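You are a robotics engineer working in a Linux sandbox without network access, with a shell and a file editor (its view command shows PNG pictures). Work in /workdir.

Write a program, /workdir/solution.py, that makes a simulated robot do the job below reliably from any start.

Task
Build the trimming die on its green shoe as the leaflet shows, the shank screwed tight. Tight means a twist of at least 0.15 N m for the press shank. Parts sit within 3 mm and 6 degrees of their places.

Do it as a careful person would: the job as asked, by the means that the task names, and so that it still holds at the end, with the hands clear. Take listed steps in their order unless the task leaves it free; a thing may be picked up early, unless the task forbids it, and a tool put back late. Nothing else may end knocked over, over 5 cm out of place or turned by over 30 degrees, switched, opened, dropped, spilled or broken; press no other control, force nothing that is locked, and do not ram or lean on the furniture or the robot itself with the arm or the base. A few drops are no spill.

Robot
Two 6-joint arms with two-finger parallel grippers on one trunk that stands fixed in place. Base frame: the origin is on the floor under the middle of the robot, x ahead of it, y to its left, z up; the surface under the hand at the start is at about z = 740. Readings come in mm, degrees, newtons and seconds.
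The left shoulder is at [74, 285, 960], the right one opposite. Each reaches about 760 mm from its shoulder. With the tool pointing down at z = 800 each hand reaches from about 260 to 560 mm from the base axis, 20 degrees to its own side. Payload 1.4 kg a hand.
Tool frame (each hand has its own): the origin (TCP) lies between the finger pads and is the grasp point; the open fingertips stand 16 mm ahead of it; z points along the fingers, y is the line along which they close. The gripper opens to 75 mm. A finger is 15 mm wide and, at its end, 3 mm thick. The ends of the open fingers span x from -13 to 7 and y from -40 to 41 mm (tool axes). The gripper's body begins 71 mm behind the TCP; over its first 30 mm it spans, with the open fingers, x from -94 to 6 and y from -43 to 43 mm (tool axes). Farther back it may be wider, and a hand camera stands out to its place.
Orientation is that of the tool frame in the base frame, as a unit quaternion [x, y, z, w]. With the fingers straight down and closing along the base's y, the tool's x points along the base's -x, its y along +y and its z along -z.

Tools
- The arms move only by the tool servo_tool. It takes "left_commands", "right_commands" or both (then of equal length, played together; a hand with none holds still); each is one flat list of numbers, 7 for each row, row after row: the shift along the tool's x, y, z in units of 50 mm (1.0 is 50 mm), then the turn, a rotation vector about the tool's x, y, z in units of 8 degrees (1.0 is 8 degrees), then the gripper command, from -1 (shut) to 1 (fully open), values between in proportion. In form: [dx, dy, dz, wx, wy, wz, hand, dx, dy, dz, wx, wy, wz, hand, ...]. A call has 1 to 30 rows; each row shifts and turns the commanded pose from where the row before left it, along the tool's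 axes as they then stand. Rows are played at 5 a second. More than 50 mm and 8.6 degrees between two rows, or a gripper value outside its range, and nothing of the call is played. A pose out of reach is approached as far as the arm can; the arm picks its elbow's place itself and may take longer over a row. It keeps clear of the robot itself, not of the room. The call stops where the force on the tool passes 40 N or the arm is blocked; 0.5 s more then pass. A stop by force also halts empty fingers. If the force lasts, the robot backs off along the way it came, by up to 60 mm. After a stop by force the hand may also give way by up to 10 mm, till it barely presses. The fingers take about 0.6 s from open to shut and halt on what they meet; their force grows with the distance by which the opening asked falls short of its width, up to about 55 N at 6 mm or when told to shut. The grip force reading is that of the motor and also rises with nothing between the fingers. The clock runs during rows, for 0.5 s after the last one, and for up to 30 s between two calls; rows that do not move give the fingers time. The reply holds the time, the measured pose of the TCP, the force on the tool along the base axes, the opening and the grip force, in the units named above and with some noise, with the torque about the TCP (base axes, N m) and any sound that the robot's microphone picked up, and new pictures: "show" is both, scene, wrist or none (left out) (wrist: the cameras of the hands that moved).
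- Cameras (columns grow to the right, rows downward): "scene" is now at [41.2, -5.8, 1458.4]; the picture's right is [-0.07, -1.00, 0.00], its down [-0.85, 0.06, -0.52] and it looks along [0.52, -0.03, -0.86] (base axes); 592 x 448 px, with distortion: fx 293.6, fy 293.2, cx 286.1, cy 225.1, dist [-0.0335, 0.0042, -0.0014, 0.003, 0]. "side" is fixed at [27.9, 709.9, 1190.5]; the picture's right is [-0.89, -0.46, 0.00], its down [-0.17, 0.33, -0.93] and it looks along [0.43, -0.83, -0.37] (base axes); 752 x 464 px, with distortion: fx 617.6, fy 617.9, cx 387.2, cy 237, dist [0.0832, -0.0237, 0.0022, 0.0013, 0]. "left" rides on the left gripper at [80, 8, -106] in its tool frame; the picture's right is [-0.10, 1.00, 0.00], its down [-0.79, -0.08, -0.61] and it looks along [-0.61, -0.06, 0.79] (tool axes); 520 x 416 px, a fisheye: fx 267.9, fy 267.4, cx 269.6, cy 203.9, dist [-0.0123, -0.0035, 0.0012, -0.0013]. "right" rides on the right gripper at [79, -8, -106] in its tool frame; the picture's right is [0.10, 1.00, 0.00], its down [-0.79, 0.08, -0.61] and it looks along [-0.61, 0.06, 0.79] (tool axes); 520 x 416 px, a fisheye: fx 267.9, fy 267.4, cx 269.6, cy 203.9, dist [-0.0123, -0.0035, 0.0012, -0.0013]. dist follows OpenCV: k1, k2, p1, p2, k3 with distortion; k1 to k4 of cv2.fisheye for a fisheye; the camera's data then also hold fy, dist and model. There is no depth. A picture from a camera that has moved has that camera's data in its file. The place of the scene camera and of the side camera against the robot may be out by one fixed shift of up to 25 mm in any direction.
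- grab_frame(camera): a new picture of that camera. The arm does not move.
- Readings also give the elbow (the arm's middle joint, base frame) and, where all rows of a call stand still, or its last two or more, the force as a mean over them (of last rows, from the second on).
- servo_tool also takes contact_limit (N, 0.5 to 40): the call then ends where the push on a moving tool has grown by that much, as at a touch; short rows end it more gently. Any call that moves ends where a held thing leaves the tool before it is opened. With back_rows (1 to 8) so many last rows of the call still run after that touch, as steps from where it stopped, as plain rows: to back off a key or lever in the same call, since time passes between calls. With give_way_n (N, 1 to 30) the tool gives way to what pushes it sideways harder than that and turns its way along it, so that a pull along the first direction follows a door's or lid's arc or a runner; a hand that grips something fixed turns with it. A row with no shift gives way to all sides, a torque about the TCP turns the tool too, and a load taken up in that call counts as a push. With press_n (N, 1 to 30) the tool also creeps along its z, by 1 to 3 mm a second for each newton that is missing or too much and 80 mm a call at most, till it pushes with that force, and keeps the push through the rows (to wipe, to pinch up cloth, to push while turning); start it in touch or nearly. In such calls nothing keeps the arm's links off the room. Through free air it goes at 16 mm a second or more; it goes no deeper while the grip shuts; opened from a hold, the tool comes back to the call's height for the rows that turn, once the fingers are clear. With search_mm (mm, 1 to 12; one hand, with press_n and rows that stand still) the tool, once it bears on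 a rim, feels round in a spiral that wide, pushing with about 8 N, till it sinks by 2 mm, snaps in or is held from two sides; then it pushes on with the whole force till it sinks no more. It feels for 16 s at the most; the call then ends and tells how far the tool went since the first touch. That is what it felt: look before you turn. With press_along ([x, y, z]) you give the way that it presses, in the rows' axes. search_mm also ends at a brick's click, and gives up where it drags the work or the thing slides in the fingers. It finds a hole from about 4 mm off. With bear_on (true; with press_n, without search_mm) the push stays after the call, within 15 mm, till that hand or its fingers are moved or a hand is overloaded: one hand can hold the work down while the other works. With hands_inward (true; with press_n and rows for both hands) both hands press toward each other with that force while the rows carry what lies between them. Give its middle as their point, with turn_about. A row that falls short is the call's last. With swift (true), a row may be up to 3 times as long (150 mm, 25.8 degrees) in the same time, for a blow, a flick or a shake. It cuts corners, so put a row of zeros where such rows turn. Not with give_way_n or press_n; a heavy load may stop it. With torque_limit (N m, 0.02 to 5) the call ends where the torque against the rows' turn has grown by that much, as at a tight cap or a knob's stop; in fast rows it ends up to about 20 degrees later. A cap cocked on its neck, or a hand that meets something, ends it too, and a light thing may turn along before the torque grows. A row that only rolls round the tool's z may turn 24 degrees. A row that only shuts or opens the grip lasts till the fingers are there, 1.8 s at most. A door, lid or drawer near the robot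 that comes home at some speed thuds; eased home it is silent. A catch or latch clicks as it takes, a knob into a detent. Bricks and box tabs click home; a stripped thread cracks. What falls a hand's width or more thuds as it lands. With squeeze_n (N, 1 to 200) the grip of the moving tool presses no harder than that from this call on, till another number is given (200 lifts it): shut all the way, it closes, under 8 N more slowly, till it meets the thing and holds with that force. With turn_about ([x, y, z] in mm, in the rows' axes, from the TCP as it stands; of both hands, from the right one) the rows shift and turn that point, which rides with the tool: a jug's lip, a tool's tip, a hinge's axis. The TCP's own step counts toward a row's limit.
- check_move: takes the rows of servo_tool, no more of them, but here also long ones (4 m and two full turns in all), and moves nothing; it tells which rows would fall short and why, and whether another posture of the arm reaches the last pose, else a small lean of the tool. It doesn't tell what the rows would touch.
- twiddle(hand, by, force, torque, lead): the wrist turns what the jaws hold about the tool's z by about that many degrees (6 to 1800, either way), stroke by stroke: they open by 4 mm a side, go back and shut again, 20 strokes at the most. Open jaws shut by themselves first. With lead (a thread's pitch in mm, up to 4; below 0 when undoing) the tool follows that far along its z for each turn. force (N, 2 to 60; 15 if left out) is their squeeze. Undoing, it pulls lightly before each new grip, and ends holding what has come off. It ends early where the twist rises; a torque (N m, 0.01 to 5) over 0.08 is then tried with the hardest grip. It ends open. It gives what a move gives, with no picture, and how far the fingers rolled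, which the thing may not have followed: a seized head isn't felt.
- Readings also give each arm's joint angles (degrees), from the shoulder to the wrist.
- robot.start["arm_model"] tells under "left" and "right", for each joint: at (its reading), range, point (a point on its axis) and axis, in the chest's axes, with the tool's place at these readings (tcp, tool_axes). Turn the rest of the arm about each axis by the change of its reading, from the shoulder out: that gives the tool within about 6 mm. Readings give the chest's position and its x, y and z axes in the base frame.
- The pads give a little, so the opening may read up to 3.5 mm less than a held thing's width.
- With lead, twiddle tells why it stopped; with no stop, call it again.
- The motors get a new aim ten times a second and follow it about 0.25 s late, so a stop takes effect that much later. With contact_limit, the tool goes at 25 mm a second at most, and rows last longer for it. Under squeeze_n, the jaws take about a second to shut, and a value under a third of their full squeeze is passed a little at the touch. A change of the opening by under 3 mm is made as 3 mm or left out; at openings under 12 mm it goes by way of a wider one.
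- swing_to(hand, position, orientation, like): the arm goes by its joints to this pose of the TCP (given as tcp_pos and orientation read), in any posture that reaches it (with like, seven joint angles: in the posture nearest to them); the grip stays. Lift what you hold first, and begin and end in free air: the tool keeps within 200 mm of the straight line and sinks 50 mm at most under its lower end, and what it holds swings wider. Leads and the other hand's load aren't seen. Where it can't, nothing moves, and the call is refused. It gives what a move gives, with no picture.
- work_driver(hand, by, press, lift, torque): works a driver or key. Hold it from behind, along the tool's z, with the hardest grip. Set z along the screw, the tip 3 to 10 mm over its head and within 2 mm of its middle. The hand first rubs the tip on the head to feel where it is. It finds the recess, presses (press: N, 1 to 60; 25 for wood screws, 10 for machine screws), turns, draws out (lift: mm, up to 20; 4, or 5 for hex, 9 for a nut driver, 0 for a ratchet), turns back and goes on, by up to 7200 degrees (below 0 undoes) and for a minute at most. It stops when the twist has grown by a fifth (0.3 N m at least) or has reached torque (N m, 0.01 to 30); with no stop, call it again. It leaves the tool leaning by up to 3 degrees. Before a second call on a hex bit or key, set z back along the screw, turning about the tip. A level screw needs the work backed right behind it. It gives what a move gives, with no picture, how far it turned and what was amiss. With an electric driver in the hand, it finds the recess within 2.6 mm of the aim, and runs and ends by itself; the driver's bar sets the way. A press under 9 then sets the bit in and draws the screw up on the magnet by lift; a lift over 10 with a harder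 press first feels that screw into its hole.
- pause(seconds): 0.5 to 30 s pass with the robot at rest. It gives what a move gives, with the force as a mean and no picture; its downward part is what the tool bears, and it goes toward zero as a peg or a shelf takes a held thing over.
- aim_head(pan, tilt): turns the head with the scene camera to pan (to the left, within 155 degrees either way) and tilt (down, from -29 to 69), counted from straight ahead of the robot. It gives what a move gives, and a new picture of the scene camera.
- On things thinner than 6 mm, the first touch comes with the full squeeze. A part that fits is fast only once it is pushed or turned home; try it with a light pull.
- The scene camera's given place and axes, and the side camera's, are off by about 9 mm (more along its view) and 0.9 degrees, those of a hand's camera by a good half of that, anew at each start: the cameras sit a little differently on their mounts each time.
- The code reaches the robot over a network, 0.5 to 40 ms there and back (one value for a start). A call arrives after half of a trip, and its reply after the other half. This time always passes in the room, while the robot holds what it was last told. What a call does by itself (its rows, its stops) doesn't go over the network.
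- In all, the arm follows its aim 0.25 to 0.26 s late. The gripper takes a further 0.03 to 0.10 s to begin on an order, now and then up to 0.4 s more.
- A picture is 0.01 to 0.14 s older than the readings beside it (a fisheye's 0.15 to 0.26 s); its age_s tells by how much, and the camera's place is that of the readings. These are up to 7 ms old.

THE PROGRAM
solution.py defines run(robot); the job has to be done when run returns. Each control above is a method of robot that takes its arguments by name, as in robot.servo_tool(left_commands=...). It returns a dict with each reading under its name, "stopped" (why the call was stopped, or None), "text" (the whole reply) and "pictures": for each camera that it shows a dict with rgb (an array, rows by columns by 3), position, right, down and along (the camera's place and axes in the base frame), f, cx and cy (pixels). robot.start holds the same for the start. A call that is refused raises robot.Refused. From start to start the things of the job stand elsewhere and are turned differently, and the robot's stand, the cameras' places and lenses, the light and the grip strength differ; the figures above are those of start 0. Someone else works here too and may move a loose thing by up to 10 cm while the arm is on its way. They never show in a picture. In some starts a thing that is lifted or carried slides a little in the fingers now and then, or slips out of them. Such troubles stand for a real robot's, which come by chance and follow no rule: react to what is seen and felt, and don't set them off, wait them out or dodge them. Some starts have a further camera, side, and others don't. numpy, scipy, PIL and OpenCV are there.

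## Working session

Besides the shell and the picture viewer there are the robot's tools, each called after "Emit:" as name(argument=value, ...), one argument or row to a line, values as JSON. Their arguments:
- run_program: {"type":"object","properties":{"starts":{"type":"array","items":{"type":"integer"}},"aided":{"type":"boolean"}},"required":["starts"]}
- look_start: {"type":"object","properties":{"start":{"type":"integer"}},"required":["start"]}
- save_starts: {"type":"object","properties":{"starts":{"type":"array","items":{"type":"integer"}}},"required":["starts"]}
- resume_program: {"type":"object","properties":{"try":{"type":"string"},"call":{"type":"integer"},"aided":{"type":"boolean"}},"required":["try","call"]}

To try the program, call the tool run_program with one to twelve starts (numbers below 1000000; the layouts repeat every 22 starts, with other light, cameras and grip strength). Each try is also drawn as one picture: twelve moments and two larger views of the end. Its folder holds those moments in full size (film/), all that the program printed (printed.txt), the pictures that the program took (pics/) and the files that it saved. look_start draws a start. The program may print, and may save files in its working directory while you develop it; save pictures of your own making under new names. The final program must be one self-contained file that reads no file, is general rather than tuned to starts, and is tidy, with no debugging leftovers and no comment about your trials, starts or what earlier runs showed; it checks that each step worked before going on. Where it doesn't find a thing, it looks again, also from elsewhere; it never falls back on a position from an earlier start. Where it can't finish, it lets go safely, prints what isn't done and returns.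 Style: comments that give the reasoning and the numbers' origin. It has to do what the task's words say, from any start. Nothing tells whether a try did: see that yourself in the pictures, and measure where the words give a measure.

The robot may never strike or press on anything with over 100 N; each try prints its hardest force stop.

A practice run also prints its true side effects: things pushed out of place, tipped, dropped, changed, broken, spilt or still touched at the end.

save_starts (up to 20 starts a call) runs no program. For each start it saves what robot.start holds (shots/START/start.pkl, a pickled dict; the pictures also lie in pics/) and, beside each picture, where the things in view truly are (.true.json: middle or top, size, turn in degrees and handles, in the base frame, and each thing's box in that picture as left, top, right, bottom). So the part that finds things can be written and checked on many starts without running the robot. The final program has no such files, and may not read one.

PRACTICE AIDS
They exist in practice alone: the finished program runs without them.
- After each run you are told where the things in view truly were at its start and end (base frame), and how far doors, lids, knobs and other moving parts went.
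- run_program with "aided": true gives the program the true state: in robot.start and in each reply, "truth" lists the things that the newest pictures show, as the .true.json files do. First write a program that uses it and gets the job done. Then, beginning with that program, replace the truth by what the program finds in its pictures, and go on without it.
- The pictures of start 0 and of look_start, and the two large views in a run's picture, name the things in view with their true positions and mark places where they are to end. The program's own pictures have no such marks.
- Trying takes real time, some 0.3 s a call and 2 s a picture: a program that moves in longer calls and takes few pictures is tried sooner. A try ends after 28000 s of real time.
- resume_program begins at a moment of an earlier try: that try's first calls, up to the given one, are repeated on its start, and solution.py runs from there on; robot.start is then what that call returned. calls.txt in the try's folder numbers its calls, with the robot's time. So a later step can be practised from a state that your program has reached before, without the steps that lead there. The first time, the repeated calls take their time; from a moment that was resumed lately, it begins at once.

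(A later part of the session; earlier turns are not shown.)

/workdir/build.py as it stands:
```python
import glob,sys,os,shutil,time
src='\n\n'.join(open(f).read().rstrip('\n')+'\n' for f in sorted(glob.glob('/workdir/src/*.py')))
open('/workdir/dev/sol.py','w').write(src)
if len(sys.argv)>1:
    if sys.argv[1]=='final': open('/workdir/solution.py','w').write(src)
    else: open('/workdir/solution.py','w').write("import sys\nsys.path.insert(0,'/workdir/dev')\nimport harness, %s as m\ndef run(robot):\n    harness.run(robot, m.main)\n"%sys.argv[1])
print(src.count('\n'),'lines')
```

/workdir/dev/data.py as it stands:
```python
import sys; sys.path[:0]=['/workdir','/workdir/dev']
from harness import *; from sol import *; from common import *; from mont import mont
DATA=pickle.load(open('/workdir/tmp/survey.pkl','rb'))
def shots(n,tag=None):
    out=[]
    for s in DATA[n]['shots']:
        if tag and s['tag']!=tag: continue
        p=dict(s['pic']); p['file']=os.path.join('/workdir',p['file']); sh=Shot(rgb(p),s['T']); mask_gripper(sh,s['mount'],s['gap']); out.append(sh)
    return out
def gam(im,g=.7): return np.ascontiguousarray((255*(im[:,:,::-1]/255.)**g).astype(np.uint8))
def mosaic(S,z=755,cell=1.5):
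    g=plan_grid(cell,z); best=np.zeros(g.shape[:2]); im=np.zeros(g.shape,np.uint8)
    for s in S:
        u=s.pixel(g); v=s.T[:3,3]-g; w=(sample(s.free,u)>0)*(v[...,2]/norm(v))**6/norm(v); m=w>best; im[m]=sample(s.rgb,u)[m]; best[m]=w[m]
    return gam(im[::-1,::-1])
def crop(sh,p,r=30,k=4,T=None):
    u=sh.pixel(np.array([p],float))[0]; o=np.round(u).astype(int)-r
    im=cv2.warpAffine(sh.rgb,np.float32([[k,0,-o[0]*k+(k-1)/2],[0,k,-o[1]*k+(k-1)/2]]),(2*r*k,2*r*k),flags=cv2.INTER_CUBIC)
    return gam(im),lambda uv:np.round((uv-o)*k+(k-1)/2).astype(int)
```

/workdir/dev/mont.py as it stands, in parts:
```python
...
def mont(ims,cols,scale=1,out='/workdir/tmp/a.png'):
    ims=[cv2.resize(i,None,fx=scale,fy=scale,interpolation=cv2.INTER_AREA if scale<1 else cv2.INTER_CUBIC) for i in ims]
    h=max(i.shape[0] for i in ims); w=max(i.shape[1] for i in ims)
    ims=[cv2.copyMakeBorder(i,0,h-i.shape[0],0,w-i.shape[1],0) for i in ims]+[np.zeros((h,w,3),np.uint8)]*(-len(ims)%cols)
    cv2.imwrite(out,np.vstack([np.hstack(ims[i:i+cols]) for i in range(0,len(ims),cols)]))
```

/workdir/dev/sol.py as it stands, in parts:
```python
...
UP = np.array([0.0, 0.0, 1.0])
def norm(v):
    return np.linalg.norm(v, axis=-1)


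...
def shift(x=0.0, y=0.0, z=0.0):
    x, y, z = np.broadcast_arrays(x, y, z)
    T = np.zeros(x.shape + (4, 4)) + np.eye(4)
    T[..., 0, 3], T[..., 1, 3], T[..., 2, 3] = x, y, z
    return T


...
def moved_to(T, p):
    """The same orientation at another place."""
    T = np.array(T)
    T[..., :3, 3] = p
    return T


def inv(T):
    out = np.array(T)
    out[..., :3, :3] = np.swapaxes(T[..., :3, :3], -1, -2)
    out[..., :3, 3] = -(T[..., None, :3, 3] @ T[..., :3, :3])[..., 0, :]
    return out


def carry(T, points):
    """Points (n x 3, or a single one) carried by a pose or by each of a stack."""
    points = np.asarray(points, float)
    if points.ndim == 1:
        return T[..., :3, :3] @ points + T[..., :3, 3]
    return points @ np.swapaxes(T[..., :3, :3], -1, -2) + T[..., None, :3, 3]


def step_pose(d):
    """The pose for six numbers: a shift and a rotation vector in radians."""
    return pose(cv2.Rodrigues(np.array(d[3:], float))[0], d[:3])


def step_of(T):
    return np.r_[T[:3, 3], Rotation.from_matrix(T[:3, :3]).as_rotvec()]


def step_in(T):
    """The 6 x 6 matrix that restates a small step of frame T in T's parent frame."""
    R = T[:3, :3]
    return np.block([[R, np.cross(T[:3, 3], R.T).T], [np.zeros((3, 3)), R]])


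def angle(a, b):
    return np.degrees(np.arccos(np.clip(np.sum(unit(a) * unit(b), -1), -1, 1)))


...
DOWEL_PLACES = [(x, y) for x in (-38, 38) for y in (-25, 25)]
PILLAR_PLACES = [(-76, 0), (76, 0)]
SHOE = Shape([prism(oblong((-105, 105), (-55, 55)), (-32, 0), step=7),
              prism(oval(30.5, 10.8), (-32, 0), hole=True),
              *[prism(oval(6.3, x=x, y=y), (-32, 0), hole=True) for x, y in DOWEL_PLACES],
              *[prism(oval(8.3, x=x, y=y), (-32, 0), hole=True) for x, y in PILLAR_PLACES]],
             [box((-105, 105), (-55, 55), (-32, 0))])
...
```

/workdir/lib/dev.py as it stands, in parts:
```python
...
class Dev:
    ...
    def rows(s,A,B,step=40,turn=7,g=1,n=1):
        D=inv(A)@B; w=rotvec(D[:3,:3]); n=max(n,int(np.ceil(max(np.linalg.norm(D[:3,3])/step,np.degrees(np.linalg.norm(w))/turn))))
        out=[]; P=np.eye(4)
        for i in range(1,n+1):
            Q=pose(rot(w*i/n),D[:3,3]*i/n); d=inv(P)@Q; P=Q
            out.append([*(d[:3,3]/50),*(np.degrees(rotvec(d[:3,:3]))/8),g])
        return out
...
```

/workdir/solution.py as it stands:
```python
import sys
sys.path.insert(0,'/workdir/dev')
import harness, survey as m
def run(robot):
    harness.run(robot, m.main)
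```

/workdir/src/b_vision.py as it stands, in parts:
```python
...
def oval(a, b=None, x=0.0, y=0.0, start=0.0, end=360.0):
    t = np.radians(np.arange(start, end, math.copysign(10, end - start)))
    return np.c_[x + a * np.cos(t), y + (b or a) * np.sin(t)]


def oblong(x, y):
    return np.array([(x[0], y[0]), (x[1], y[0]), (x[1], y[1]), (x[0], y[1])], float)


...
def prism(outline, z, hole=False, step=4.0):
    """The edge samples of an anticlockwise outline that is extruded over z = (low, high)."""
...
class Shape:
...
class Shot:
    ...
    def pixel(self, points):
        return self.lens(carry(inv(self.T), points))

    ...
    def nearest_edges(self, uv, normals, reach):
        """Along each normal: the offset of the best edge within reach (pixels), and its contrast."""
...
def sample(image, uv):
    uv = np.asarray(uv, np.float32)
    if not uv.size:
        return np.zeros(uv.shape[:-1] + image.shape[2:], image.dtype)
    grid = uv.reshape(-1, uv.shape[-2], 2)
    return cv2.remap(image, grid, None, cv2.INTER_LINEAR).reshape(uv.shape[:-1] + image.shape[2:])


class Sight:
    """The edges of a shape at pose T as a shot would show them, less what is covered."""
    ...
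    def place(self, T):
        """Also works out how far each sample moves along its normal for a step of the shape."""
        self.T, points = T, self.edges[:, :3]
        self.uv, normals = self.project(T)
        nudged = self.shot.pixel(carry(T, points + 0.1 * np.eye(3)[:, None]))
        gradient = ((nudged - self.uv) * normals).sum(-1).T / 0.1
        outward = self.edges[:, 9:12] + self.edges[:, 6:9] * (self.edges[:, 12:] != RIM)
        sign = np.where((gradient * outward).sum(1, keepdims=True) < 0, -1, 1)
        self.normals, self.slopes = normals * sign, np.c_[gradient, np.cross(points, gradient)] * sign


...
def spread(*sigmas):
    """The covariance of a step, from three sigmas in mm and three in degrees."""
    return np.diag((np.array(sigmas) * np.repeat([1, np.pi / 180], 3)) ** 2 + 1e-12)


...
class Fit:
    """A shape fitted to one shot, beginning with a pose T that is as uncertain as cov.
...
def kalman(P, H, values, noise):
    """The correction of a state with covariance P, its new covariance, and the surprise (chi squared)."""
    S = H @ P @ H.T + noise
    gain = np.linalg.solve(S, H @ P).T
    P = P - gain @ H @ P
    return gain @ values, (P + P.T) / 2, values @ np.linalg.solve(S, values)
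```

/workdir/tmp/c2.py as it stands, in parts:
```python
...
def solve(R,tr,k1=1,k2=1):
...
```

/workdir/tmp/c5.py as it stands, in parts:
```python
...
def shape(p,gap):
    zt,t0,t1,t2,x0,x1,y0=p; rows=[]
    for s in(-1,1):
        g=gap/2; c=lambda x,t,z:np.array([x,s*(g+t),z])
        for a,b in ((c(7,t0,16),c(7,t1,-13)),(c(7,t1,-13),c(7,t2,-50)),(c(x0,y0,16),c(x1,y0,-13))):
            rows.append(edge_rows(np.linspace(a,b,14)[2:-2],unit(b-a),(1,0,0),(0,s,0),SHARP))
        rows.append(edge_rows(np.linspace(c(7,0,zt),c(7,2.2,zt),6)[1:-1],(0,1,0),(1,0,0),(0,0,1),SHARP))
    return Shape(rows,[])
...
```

View /workdir/tmp/a.png

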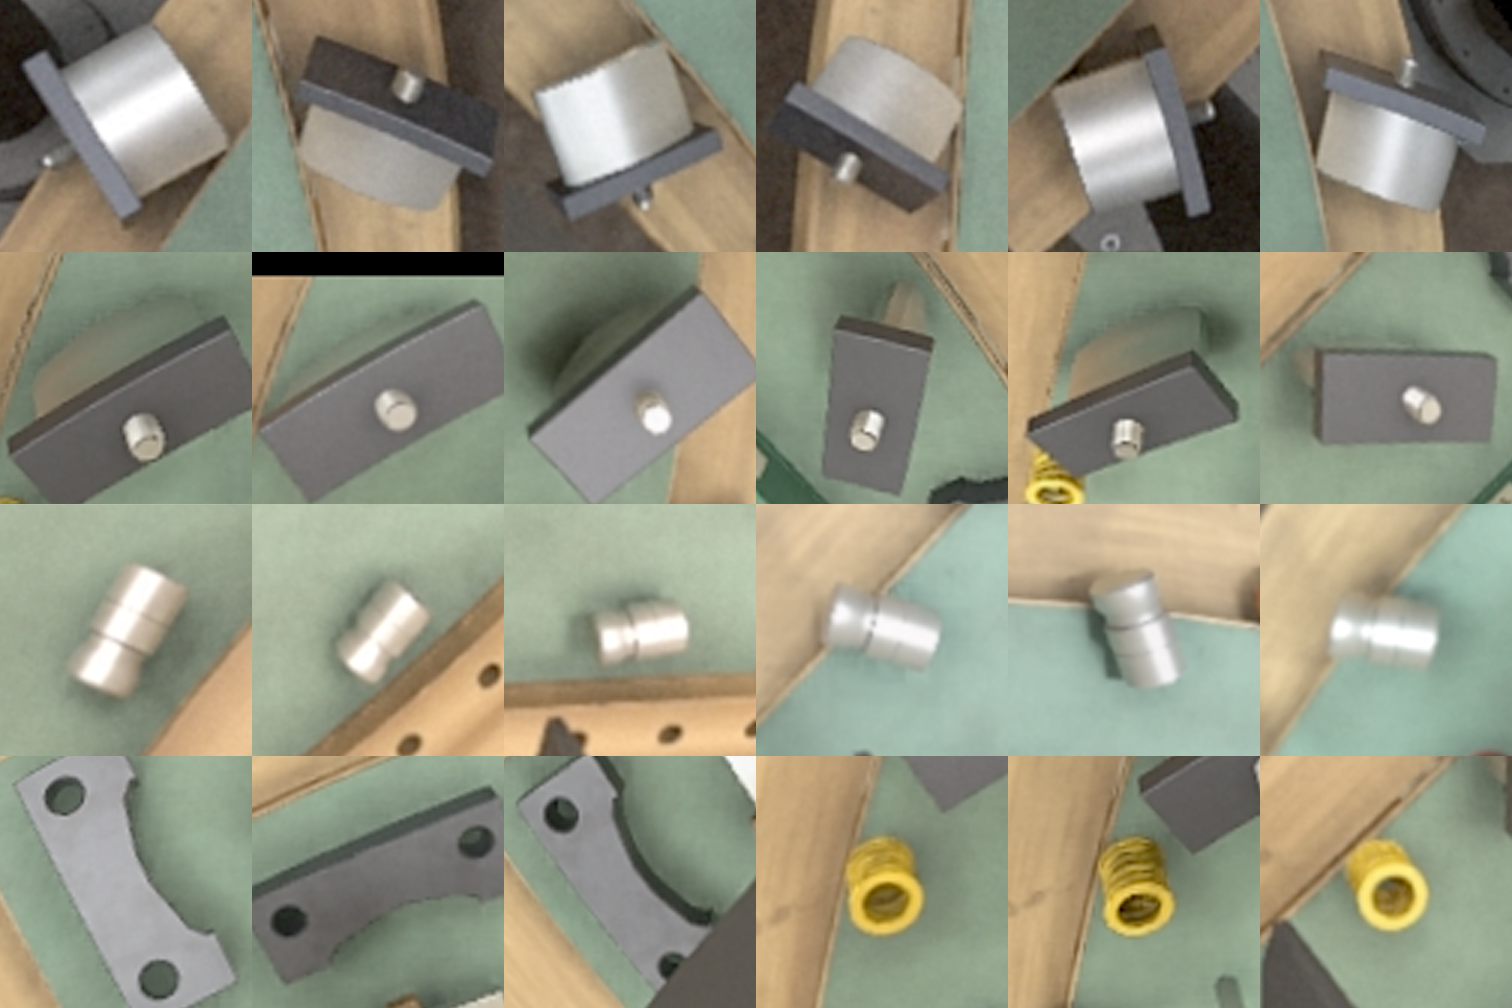

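```bash
cd /workdir; cat >> dev/data.py <<'E'
def plan(S,T,w,h,res=.25,step=10,k=6,maxel=50):
    g=np.stack(np.meshgrid(np.arange(-w/2,w/2,res),np.arange(h/2,-h/2,-res),[0.]),-1)[:,:,0]; P=carry(T,g.reshape(-1,3)).reshape(g.shape); p=T[:3,3]
    c=[s for s in S if sample(s.free,s.pixel(P[::20,::20])).all() and angle(s.T[:3,3]-p,T[:3,2])<maxel]; c.sort(key=lambda s:norm(s.T[:3,3]-p))
    im=gam(np.mean([cv2.remap(s.rgb,s.pixel(P).astype(np.float32),None,cv2.INTER_CUBIC) for s in c[:k]],0))
    for v in range(-int(w/2/step)*step,int(w/2)+1,step):
        x=int(round((v+w/2)/res)); im[::3,min(x,im.shape[1]-1)]=(0,0,255); cv2.putText(im,str(v),(x,10),0,.35,(0,0,255))
    for v in range(-int(h/2/step)*step,int(h/2)+1,step):
        y=int(round((h/2-v)/res)); im[min(y,im.shape[0]-1),::3]=(0,0,255); cv2.putText(im,str(v),(0,y),0,.35,(0,0,255))
    return im
E
python3 -c "
import sys; sys.path[:0]=['dev']
from data import *
S=shots(16); S2=shots(13)
a=plan(S,shift(450,260,770)@rz(-90),210,60); b=plan(S2,shift(435,290,768)@rz(-90),210,60); c=plan(S2,shift(525,290,770)@rz(-90),210,60)
d=plan(S2,shift(480,290,760)@rz(-90),210,180,.5); e=plan(S2,shift(520,-235,782)@rz(-90),210,180,.5)
cv2.imwrite('tmp/a.png',np.hstack([np.vstack([a,b,c]),np.vstack([d,e])]))"
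```

```text
numpy/_core/fromnumeric.py:3860: RuntimeWarning: Mean of empty slice.
  return _methods._mean(a, axis=axis, dtype=dtype,
numpy/_core/_methods.py:144: RuntimeWarning: invalid value encountered in scalar divide
  ret = ret.dtype.type(ret / rcount)
Traceback (most recent call last):
  File "<string>", line 6, in <module>
    d=plan(S2,shift(480,290,760)@rz(-90),210,180,.5); e=plan(S2,shift(520,-235,782)@rz(-90),210,180,.5)
  File "/workdir/dev/data.py", line 23, in plan
    im=gam(np.mean([cv2.remap(s.rgb,s.pixel(P).astype(np.float32),None,cv2.INTER_CUBIC) for s in c[:k]],0))
  File "/workdir/dev/data.py", line 10, in gam
    def gam(im,g=.7): return np.ascontiguousarray((255*(im[:,:,::-1]/255.)**g).astype(np.uint8))
                                                        ~~^^^^^^^^^^
IndexError: invalid index to scalar variable.
```

View /workdir/tmp/a.png

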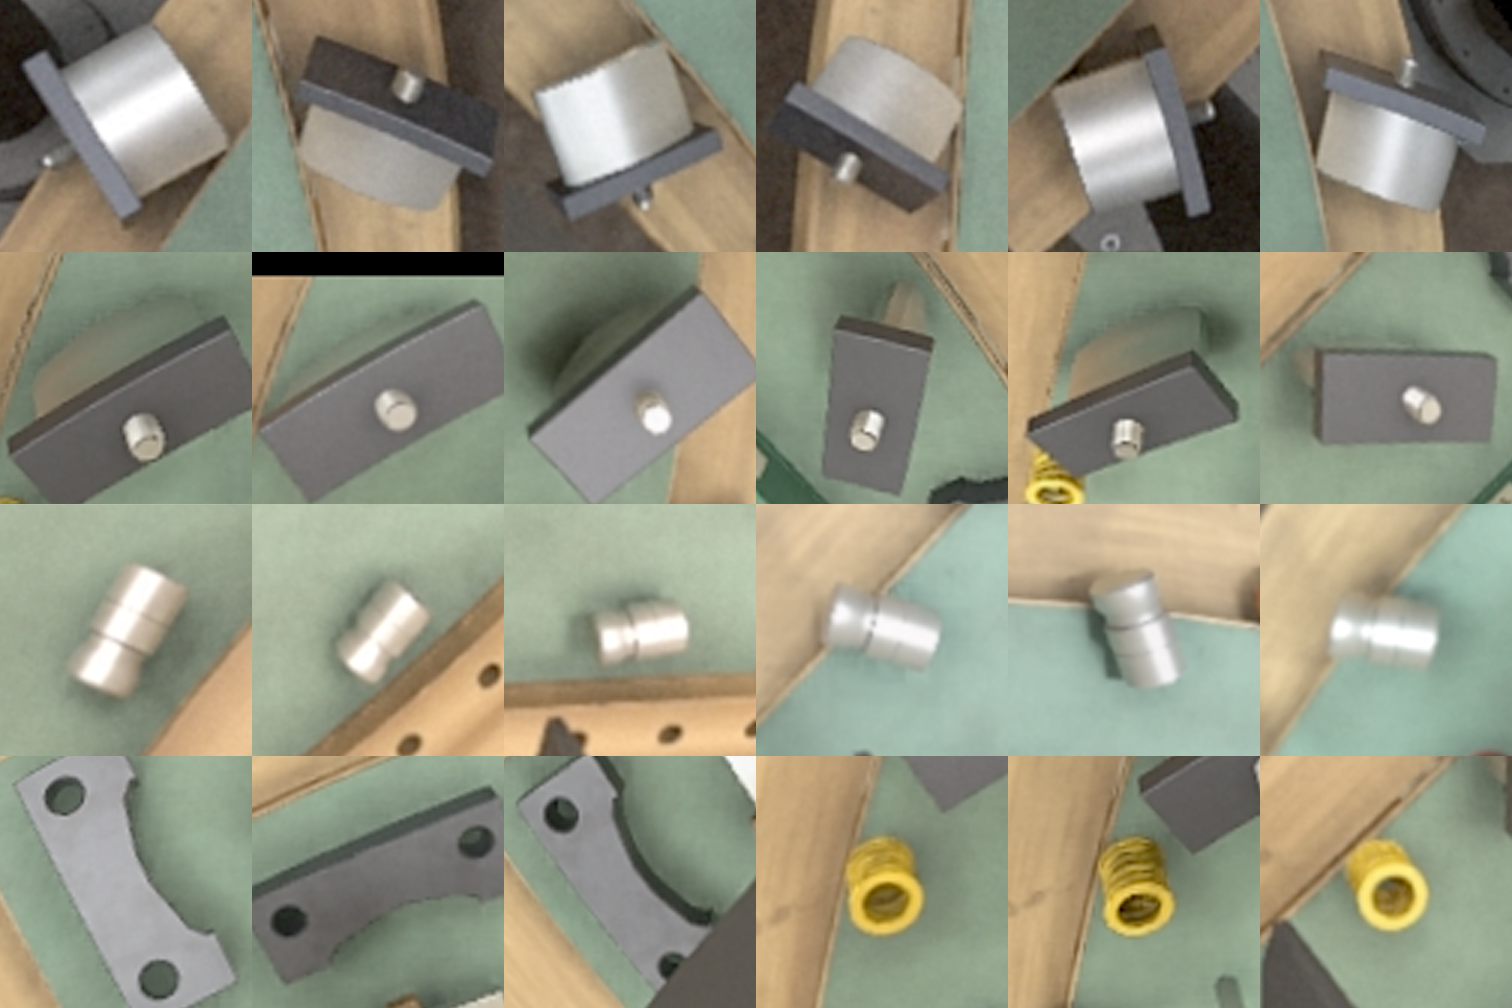

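```bash
cd /workdir; sed -i 's/s.pixel(P\[::20,::20\])).all() and/s.pixel(P[::20,::20])).mean()>.9 and/' dev/data.py; python3 -c "
import sys; sys.path[:0]=['dev']
from data import *
S=shots(16); S2=shots(13)
a=plan(S,shift(450,260,770)@rz(-90),210,60); b=plan(S2,shift(435,290,768)@rz(-90),210,60); c=plan(S2,shift(525,290,770)@rz(-90),210,60)
d=plan(S2,shift(480,290,760)@rz(-90),210,180,.5); e=plan(S2,shift(520,-235,782)@rz(-90),210,180,.5)
cv2.imwrite('tmp/a.png',np.hstack([np.vstack([a,b,c]),np.vstack([d,e])]))"
```

```text
(no output)
```

View /workdir/tmp/a.png

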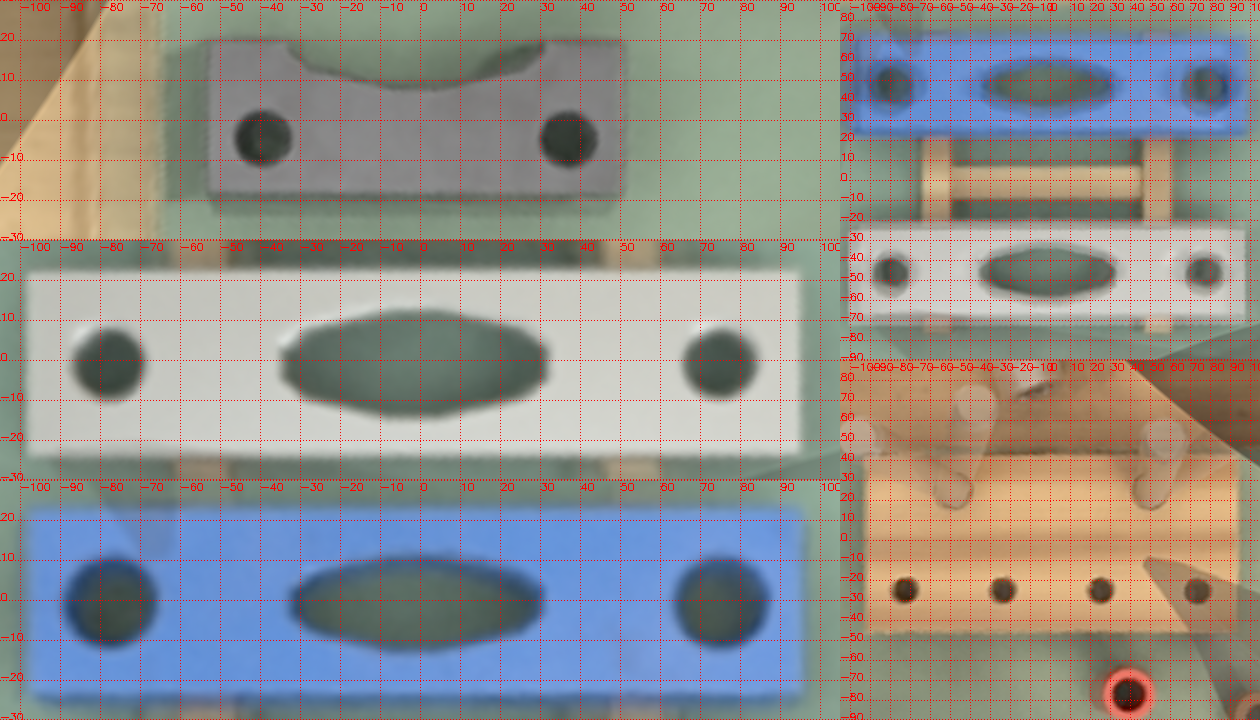

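```bash
cd /workdir; cat >> src/b_vision.py <<'E'


def locate(shots, shape, T, cov, blockers=(), noise=(0.4, 0.4, 0.4, 0.1, 0.1, 0.1)):
    """A shape's pose from several shots, one after the other; with its covariance and each fit's score."""
    scores = []
    for shot in shots:
        between = step_in(inv(T) @ moved_to(shot.T, T[:3, 3]))
        wobble = between @ spread(*noise) @ between.T
        fit = Fit(shot, shape, T, cov + wobble, blockers)
        scores.append(fit.score if fit.count else np.nan)
        if fit.score > 0.2:
            step, cov, _ = kalman(cov, fit.rows, fit.values, np.eye(6) + fit.rows @ wobble @ fit.rows.T)
            T = T @ step_pose(step)
    return T, cov, np.array(scores)
E
python3 build.py; cat >> dev/data.py <<'E'
def dims(make,p,items,iters=3,sig=3.):
    """items: (shot,T,cov). Sample count must not change with p."""
    p=np.array(p,float); p0=p.copy()
    for it in range(iters):
        sh0=make(p); D=np.array([(make(p+v*1e-3).edges[:,:3]-sh0.edges[:,:3])/1e-3 for v in np.eye(len(p))]); D[abs(D)>30]=0
        sh0.edges=np.c_[sh0.edges,np.arange(len(sh0.edges))]
        H=np.eye(len(p))/np.square(sig); b=(p0-p)/np.square(sig); sc=[]
        for shot,T,cov in items:
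            f=Fit(shot,sh0,T,cov)
            if f.score<.25: continue
            s=f.sight; o,c=shot.nearest_edges(s.uv,s.normals,2); w=np.clip(c/.06,0,1)/(1+(o/.7)**2)/.5; sc.append(f.score)
            B=(D[:,s.edges[:,13].astype(int)]*s.slopes[:,:3]).sum(2).T*w[:,None]; A=s.slopes*w[:,None]; y=(o+s.slopes@step_of(inv(T)@f.T))*w
            K=np.linalg.inv(A.T@A+np.linalg.inv(cov)); H+=B.T@B-B.T@A@K@A.T@B; b+=B.T@y-B.T@A@K@A.T@y
        p+=np.linalg.solve(H,b)
    return p,len(sc),round(float(np.mean(sc)),2)
def near(S,p,k=5,el=65):
    p=np.array(p,float); c=[s for s in S if sample(s.free,s.pixel(p+np.array([[0,0,0],[15,15,0],[-15,15,0],[15,-15,0],[-15,-15,0]]))).all() and angle(s.T[:3,3]-p,UP)<el]
    return sorted(c,key=lambda s:norm(s.T[:3,3]-p))[:k]
def draw(shot,shape,T,r=30,k=4,blockers=()):
    im,m=crop(shot,carry(T,shape.edges[:,:3].mean(0)),r,k); s=Sight(shot,shape,T,blockers)
    for u in m(s.uv): cv2.circle(im,tuple(u),1,(255,0,255),-1)
    return im
E
sed -i 's/self.edges\[:, 12:\] != RIM/self.edges[:, 12:13] != RIM/' src/b_vision.py; python3 build.py; cat > tmp/d1.py <<'E'
import sys; sys.path[:0]=['/workdir/dev']
from data import *
def shoe(p):
    L,W,L2,W2,H,r1,r2,a,b=p
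    top=prism(oblong((-L,L),(-W,W)),(-H,0),step=7.01); low=prism(oblong((-L2,L2),(-W2,W2)),(-H,0),step=7.01)
    top[top[:,2]<0]=low[top[:,2]<0] if len(low)==len(top) else 0
    return Shape([top,prism(oval(a,b),(-32,0),hole=True),*[prism(oval(r1,x=x,y=y),(-32,0),hole=True) for x,y in DOWEL_PLACES],*[prism(oval(r2,x=x,y=y),(-32,0),hole=True) for x,y in PILLAR_PLACES]],[])
for ns in ((1,2,3),(4,5,6),(7,8,9),(10,11,12)):
  items=[(s,DATA[n]['shoe'],spread(1,1,3,.3,.3,.3)) for n in ns for s in shots(n,'cal')]
  print(dims(shoe,[105,55,105,55,32,6.3,8.3,30.5,10.8],items,2))
s=min(shots(9,'cal'),key=lambda s:norm(s.T[:3,3]-DATA[9]['shoe'][:3,3]))
mont([draw(s,SHOE,Fit(s,SHOE,DATA[9]['shoe'],spread(1,1,1,.3,.3,.3)).T,130,4)],1)
E
python3 tmp/d1.py
```

```text
925 lines
925 lines
(array([104.94,  54.91, 105.1 ,  54.94,  31.08,   5.96,   7.99,  30.31,  10.44]), 48, 0.8)
(array([104.97,  54.94, 105.11,  54.97,  31.03,   5.91,   7.96,  30.21,  10.41]), 48, 0.78)
(array([104.89,  54.85, 105.13,  54.97,  31.02,   6.06,   8.08,  30.37,  10.58]), 48, 0.78)
(array([104.95,  54.9 , 105.04,  55.03,  30.92,   5.94,   7.96,  30.23,  10.45]), 48, 0.8)
```

View /workdir/tmp/a.png

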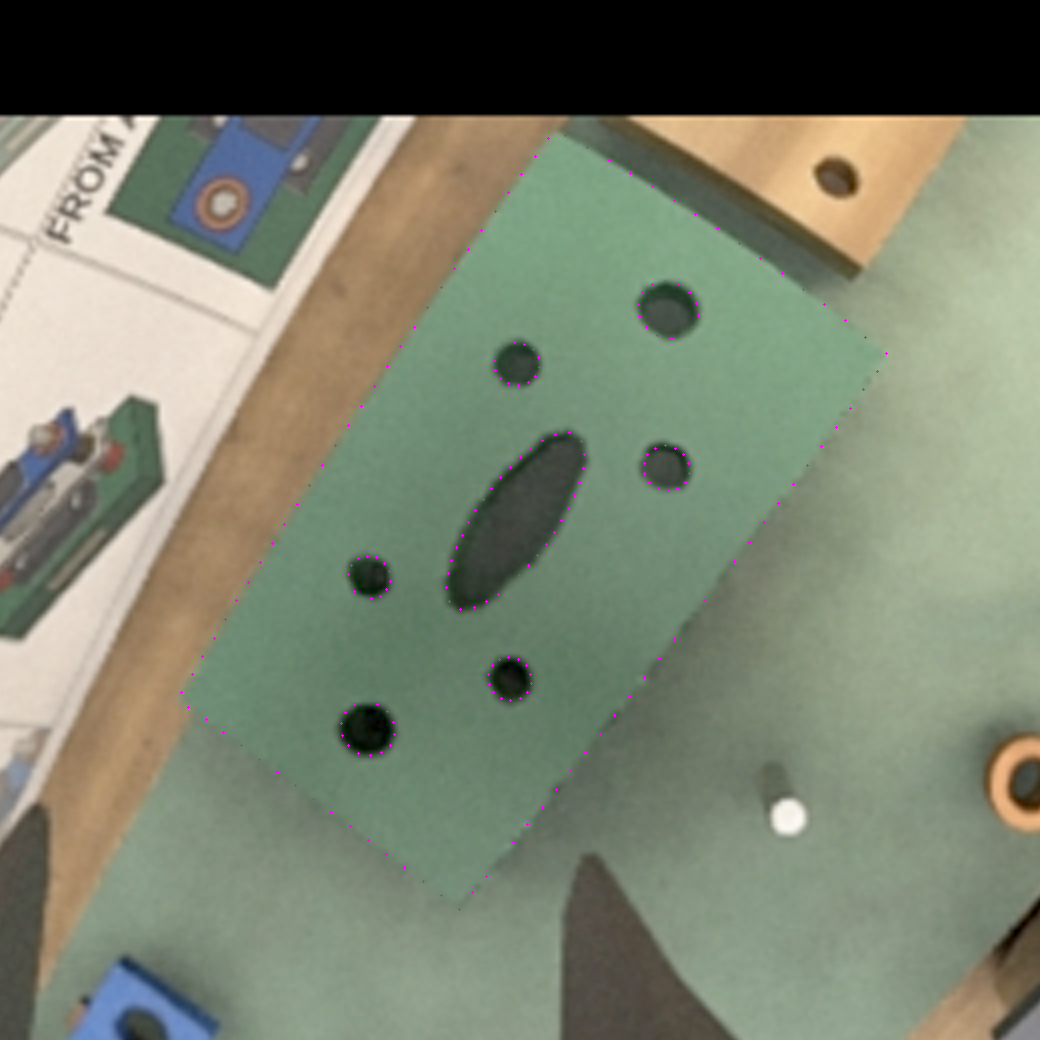

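```bash
cd /workdir && ls && wc -l src/*.py dev/*.py && cat src/a_geom.py
```

```text
build.py
common.py
dev
lib
pics
runs
shots
solution.py
src
start0
tmp
  254 src/a_geom.py
  277 src/b_vision.py
    8 src/c_parts.py
  262 src/d_arm.py
   88 src/e_space.py
   26 src/f_find.py
   50 dev/data.py
   56 dev/harness.py
    6 dev/mont.py
  925 dev/sol.py
   39 dev/survey.py
 1991 total
import math

import cv2
import numpy as np
from scipy.spatial import ConvexHull
from scipy.spatial.transform import Rotation

cv2.setNumThreads(1)

# ---------------------------------------------------------------------------
# Poses. Lengths are in mm and angles in degrees unless a name says otherwise.
# A pose is a 4 x 4 matrix; most helpers also take stacks of them.
# ---------------------------------------------------------------------------

UP = np.array([0.0, 0.0, 1.0])


def norm(v):
    return np.linalg.norm(v, axis=-1)


def unit(v):
    v = np.asarray(v, float)
    return v / (norm(v)[..., None] + 1e-12)


def shift(x=0.0, y=0.0, z=0.0):
    x, y, z = np.broadcast_arrays(x, y, z)
    T = np.zeros(x.shape + (4, 4)) + np.eye(4)
    T[..., 0, 3], T[..., 1, 3], T[..., 2, 3] = x, y, z
    return T


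def about(axis, degrees):
    a = np.radians(degrees)
    i, j = (axis + 1) % 3, (axis + 2) % 3
    T = np.zeros(np.shape(a) + (4, 4)) + np.eye(4)
    T[..., i, i] = T[..., j, j] = np.cos(a)
    T[..., j, i] = np.sin(a)
    T[..., i, j] = -np.sin(a)
    return T


def rx(degrees):
    return about(0, degrees)


def ry(degrees):
    return about(1, degrees)


def rz(degrees):
    return about(2, degrees)


def pose(R, p):
    T = np.eye(4)
    T[:3, :3], T[:3, 3] = R, p
    return T


def moved_to(T, p):
    """The same orientation at another place."""
    T = np.array(T)
    T[..., :3, 3] = p
    return T


def inv(T):
    out = np.array(T)
    out[..., :3, :3] = np.swapaxes(T[..., :3, :3], -1, -2)
    out[..., :3, 3] = -(T[..., None, :3, 3] @ T[..., :3, :3])[..., 0, :]
    return out


def carry(T, points):
    """Points (n x 3, or a single one) carried by a pose or by each of a stack."""
    points = np.asarray(points, float)
    if points.ndim == 1:
        return T[..., :3, :3] @ points + T[..., :3, 3]
    return points @ np.swapaxes(T[..., :3, :3], -1, -2) + T[..., None, :3, 3]


def step_pose(d):
    """The pose for six numbers: a shift and a rotation vector in radians."""
    return pose(cv2.Rodrigues(np.array(d[3:], float))[0], d[:3])


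def step_of(T):
    return np.r_[T[:3, 3], Rotation.from_matrix(T[:3, :3]).as_rotvec()]


def step_in(T):
    """The 6 x 6 matrix that restates a small step of frame T in T's parent frame."""
    R = T[:3, :3]
    return np.block([[R, np.cross(T[:3, 3], R.T).T], [np.zeros((3, 3)), R]])


def angle(a, b):
    return np.degrees(np.arccos(np.clip(np.sum(unit(a) * unit(b), -1), -1, 1)))


def heading(v):
    return np.degrees(np.arctan2(v[..., 1], v[..., 0]))


def turn_onto(a, b):
    """The shortest turn that takes direction a to direction b."""
    axis = np.cross(a, b)
    return step_pose(np.r_[0, 0, 0, unit(axis) * math.radians(angle(a, b))])


# ---------------------------------------------------------------------------
# Arm kinematics. The link lengths are those of robot.start["arm_model"] with the
# joints set to right angles; the two arms mirror each other (side is +1 or -1).
# ---------------------------------------------------------------------------

SIDES = {"left": 1, "right": -1}
JOINT_RANGE = np.array([[-148, 173], [-88, 118], [2, 175], [-88, 88], [2, 178], [-118, 118]], float)
UPPER_ARM, FOREARM, WRIST_DROP = 264.0, (245.0, 60.0), 74.0
WRIST = np.array([-44.0, 0.0, -166.3])  # where the last two axes cross, in the tool frame
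DOWN = np.diag([-1.0, 1.0, -1.0, 1.0])  # fingers down, the camera on the robot's side


def arm_base(side):
    return np.array([60.0, 300.0 * side, 960.0])


def links(side, q):
    """The frames after each of the six joints, then the tool's."""
    q = np.moveaxis(np.asarray(q, float), -1, 0)
    F = [shift(*arm_base(side)) @ rz(-side * q[0])]
    F.append(F[-1] @ shift(20) @ ry(q[1]))
    F.append(F[-1] @ shift(z=UPPER_ARM) @ ry(q[2] - 90))
    F.append(F[-1] @ shift(FOREARM[0], 0, FOREARM[1]) @ ry(q[3] - 90))
    F.append(F[-1] @ shift(z=-WRIST_DROP) @ rx(side * (q[4] - 90)))
    F.append(F[-1] @ rz(side * q[5]))
    F.append(F[-1] @ shift(*WRIST) @ DOWN)
    return F


def tool_pose(side, q):
    return links(side, q)[-1]


def joint_axes(side, F):
    return np.array([-side * F[0][:3, 2], F[1][:3, 1], F[2][:3, 1], F[3][:3, 1],
                     side * F[4][:3, 0], side * F[5][:3, 2]])


def jacobian(side, q):
    """The tool's step, in its own axes, for one degree of each joint."""
    F = links(side, q)
    axes, R = joint_axes(side, F), F[6][:3, :3]
    levers = F[6][:3, 3] - np.array([f[:3, 3] for f in F[:6]])
    return np.radians(np.c_[np.cross(axes, levers) @ R, axes @ R].T)


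def gravity_torque(side, q):
    """N m on each joint from rough link masses; only its shape over the postures matters."""
    F = links(side, q)
    masses = ((1, 1.3, (0, 0, 132)), (2, 1.0, (120, 0, 50)), (3, 0.4, (0, 0, -55)),
              (4, 0.35, (0, 0, -20)), (5, 0.6, (0, 0, -80)))
    axes, torque = joint_axes(side, F), np.zeros(6)
    for link, kg, middle in masses:
        lever = (carry(F[link], middle) - np.array([f[:3, 3] for f in F[:link + 1]])) / 1000
        a = axes[:link + 1]
        torque[:link + 1] += 9.81 * kg * (lever[:, 0] * a[:, 1] - lever[:, 1] * a[:, 0])
    return torque


def joints_for(side, T):
    """Joint angles for tool poses, elbow up; NaN where the wrist is out of reach."""
    W = carry(T, WRIST) - arm_base(side)
    swing = heading(W)
    R = rz(-swing) @ T @ DOWN  # what is left is a pitch, a sideways tilt and a roll
    pitch = np.arctan2(R[..., 0, 2], R[..., 2, 2])
    tilt = np.arcsin(np.clip(-R[..., 1, 2], -1, 1))
    roll = np.arctan2(R[..., 1, 0], R[..., 1, 1])
    r = norm(W[..., :2]) - 20 + WRIST_DROP * np.sin(pitch)
    z = W[..., 2] + WRIST_DROP * np.cos(pitch)
    a, b, c = UPPER_ARM, math.hypot(*FOREARM), np.hypot(r, z)
    with np.errstate(invalid="ignore"):
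        shoulder = np.arctan2(r, z) - np.arccos((a * a + c * c - b * b) / (2 * a * c))
        elbow = np.pi - np.arccos((a * a + b * b - c * c) / (2 * a * b)) + math.atan2(FOREARM[1], FOREARM[0])
    rest = np.degrees([shoulder, elbow, pitch - shoulder - elbow + np.pi, np.pi / 2 + side * tilt, side * roll])
    return np.stack([-side * swing, *rest], -1)


def joint_room(q):
    """Degrees left to the nearest joint stop. An elbow under 26 degrees is all but straight."""
    room = np.minimum(q - JOINT_RANGE[:, 0], JOINT_RANGE[:, 1] - q).min(-1)
    return np.nan_to_num(np.minimum(room, (q[..., 2] - 26) / 2), nan=-99.0)


# ---------------------------------------------------------------------------
# Convex solids, as rows of planes (normal, offset). They serve for both
# clearance and line of sight, and all have FACES rows so that they stack.
# ---------------------------------------------------------------------------

FACES = 14


def solid(planes):
    return np.resize(np.array(planes, float), (FACES, 4))


def box(x, y, z):
    """x, y and z are (low, high) pairs."""
    return solid([(-1, 0, 0, x[0]), (1, 0, 0, -x[1]), (0, -1, 0, y[0]), (0, 1, 0, -y[1]),
                  (0, 0, -1, z[0]), (0, 0, 1, -z[1])])


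def drum(a, z, b=None, x=0.0, y=0.0):
    """An upright round (or, with b, elliptic) prism."""
    t = np.arange(FACES - 2) * 2 * np.pi / (FACES - 2)
    c, s = np.cos(t), np.sin(t)
    reach = 0.985 * np.hypot(a * c, (b or a) * s) + x * c + y * s
    return solid(np.r_[np.c_[c, s, 0 * t, -reach], [(0, 0, -1, z[0]), (0, 0, 1, -z[1])]])


def hull(points):
    return solid(np.unique(ConvexHull(points).equations.round(4), axis=0))


def placed(T, solids):
    return np.asarray(solids) @ inv(T)


def distance_to(solids, points):
    """Signed distance from each point to the nearest solid (a little short near corners)."""
    flat = np.reshape(points, (-1, 3)).astype(np.float32)
    best = np.full(len(flat), 1e3, np.float32)
    if len(solids) and len(flat):
        low, high = flat.min(0), flat.max(0)
        apart = (solids[..., :3] @ ((low + high) / 2) + solids[..., 3]
                 - abs(solids[..., :3]) @ ((high - low) / 2)).max(1)
        for planes in solids[apart < 60].astype(np.float32):
            np.minimum(best, (planes[:, :3] @ flat.T + planes[:, 3:]).max(0), out=best)
    return best.reshape(np.shape(points)[:-1])


def hidden(solids, eye, points, grow=-0.4):
    """Whether a solid, grown by that much, stands between the eye and each point."""
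    if not len(solids):
        return np.zeros(len(points), bool)
    solids = solids.astype(np.float32)
    at_eye = (solids[..., :3] @ eye + solids[..., 3] - grow).astype(np.float32)[..., None]
    at_point = solids[..., :3] @ points.T.astype(np.float32) + solids[..., 3:] - np.float32(grow)
    with np.errstate(divide="ignore", invalid="ignore"):
        crossing = at_eye / (at_eye - at_point)
    enter = np.where(at_eye > 0, np.where(at_point > 0, 2, crossing), 0).max(1)
    leave = np.where((at_eye <= 0) & (at_point > 0), crossing, 1).min(1)
    return (enter < leave).any(0)
```

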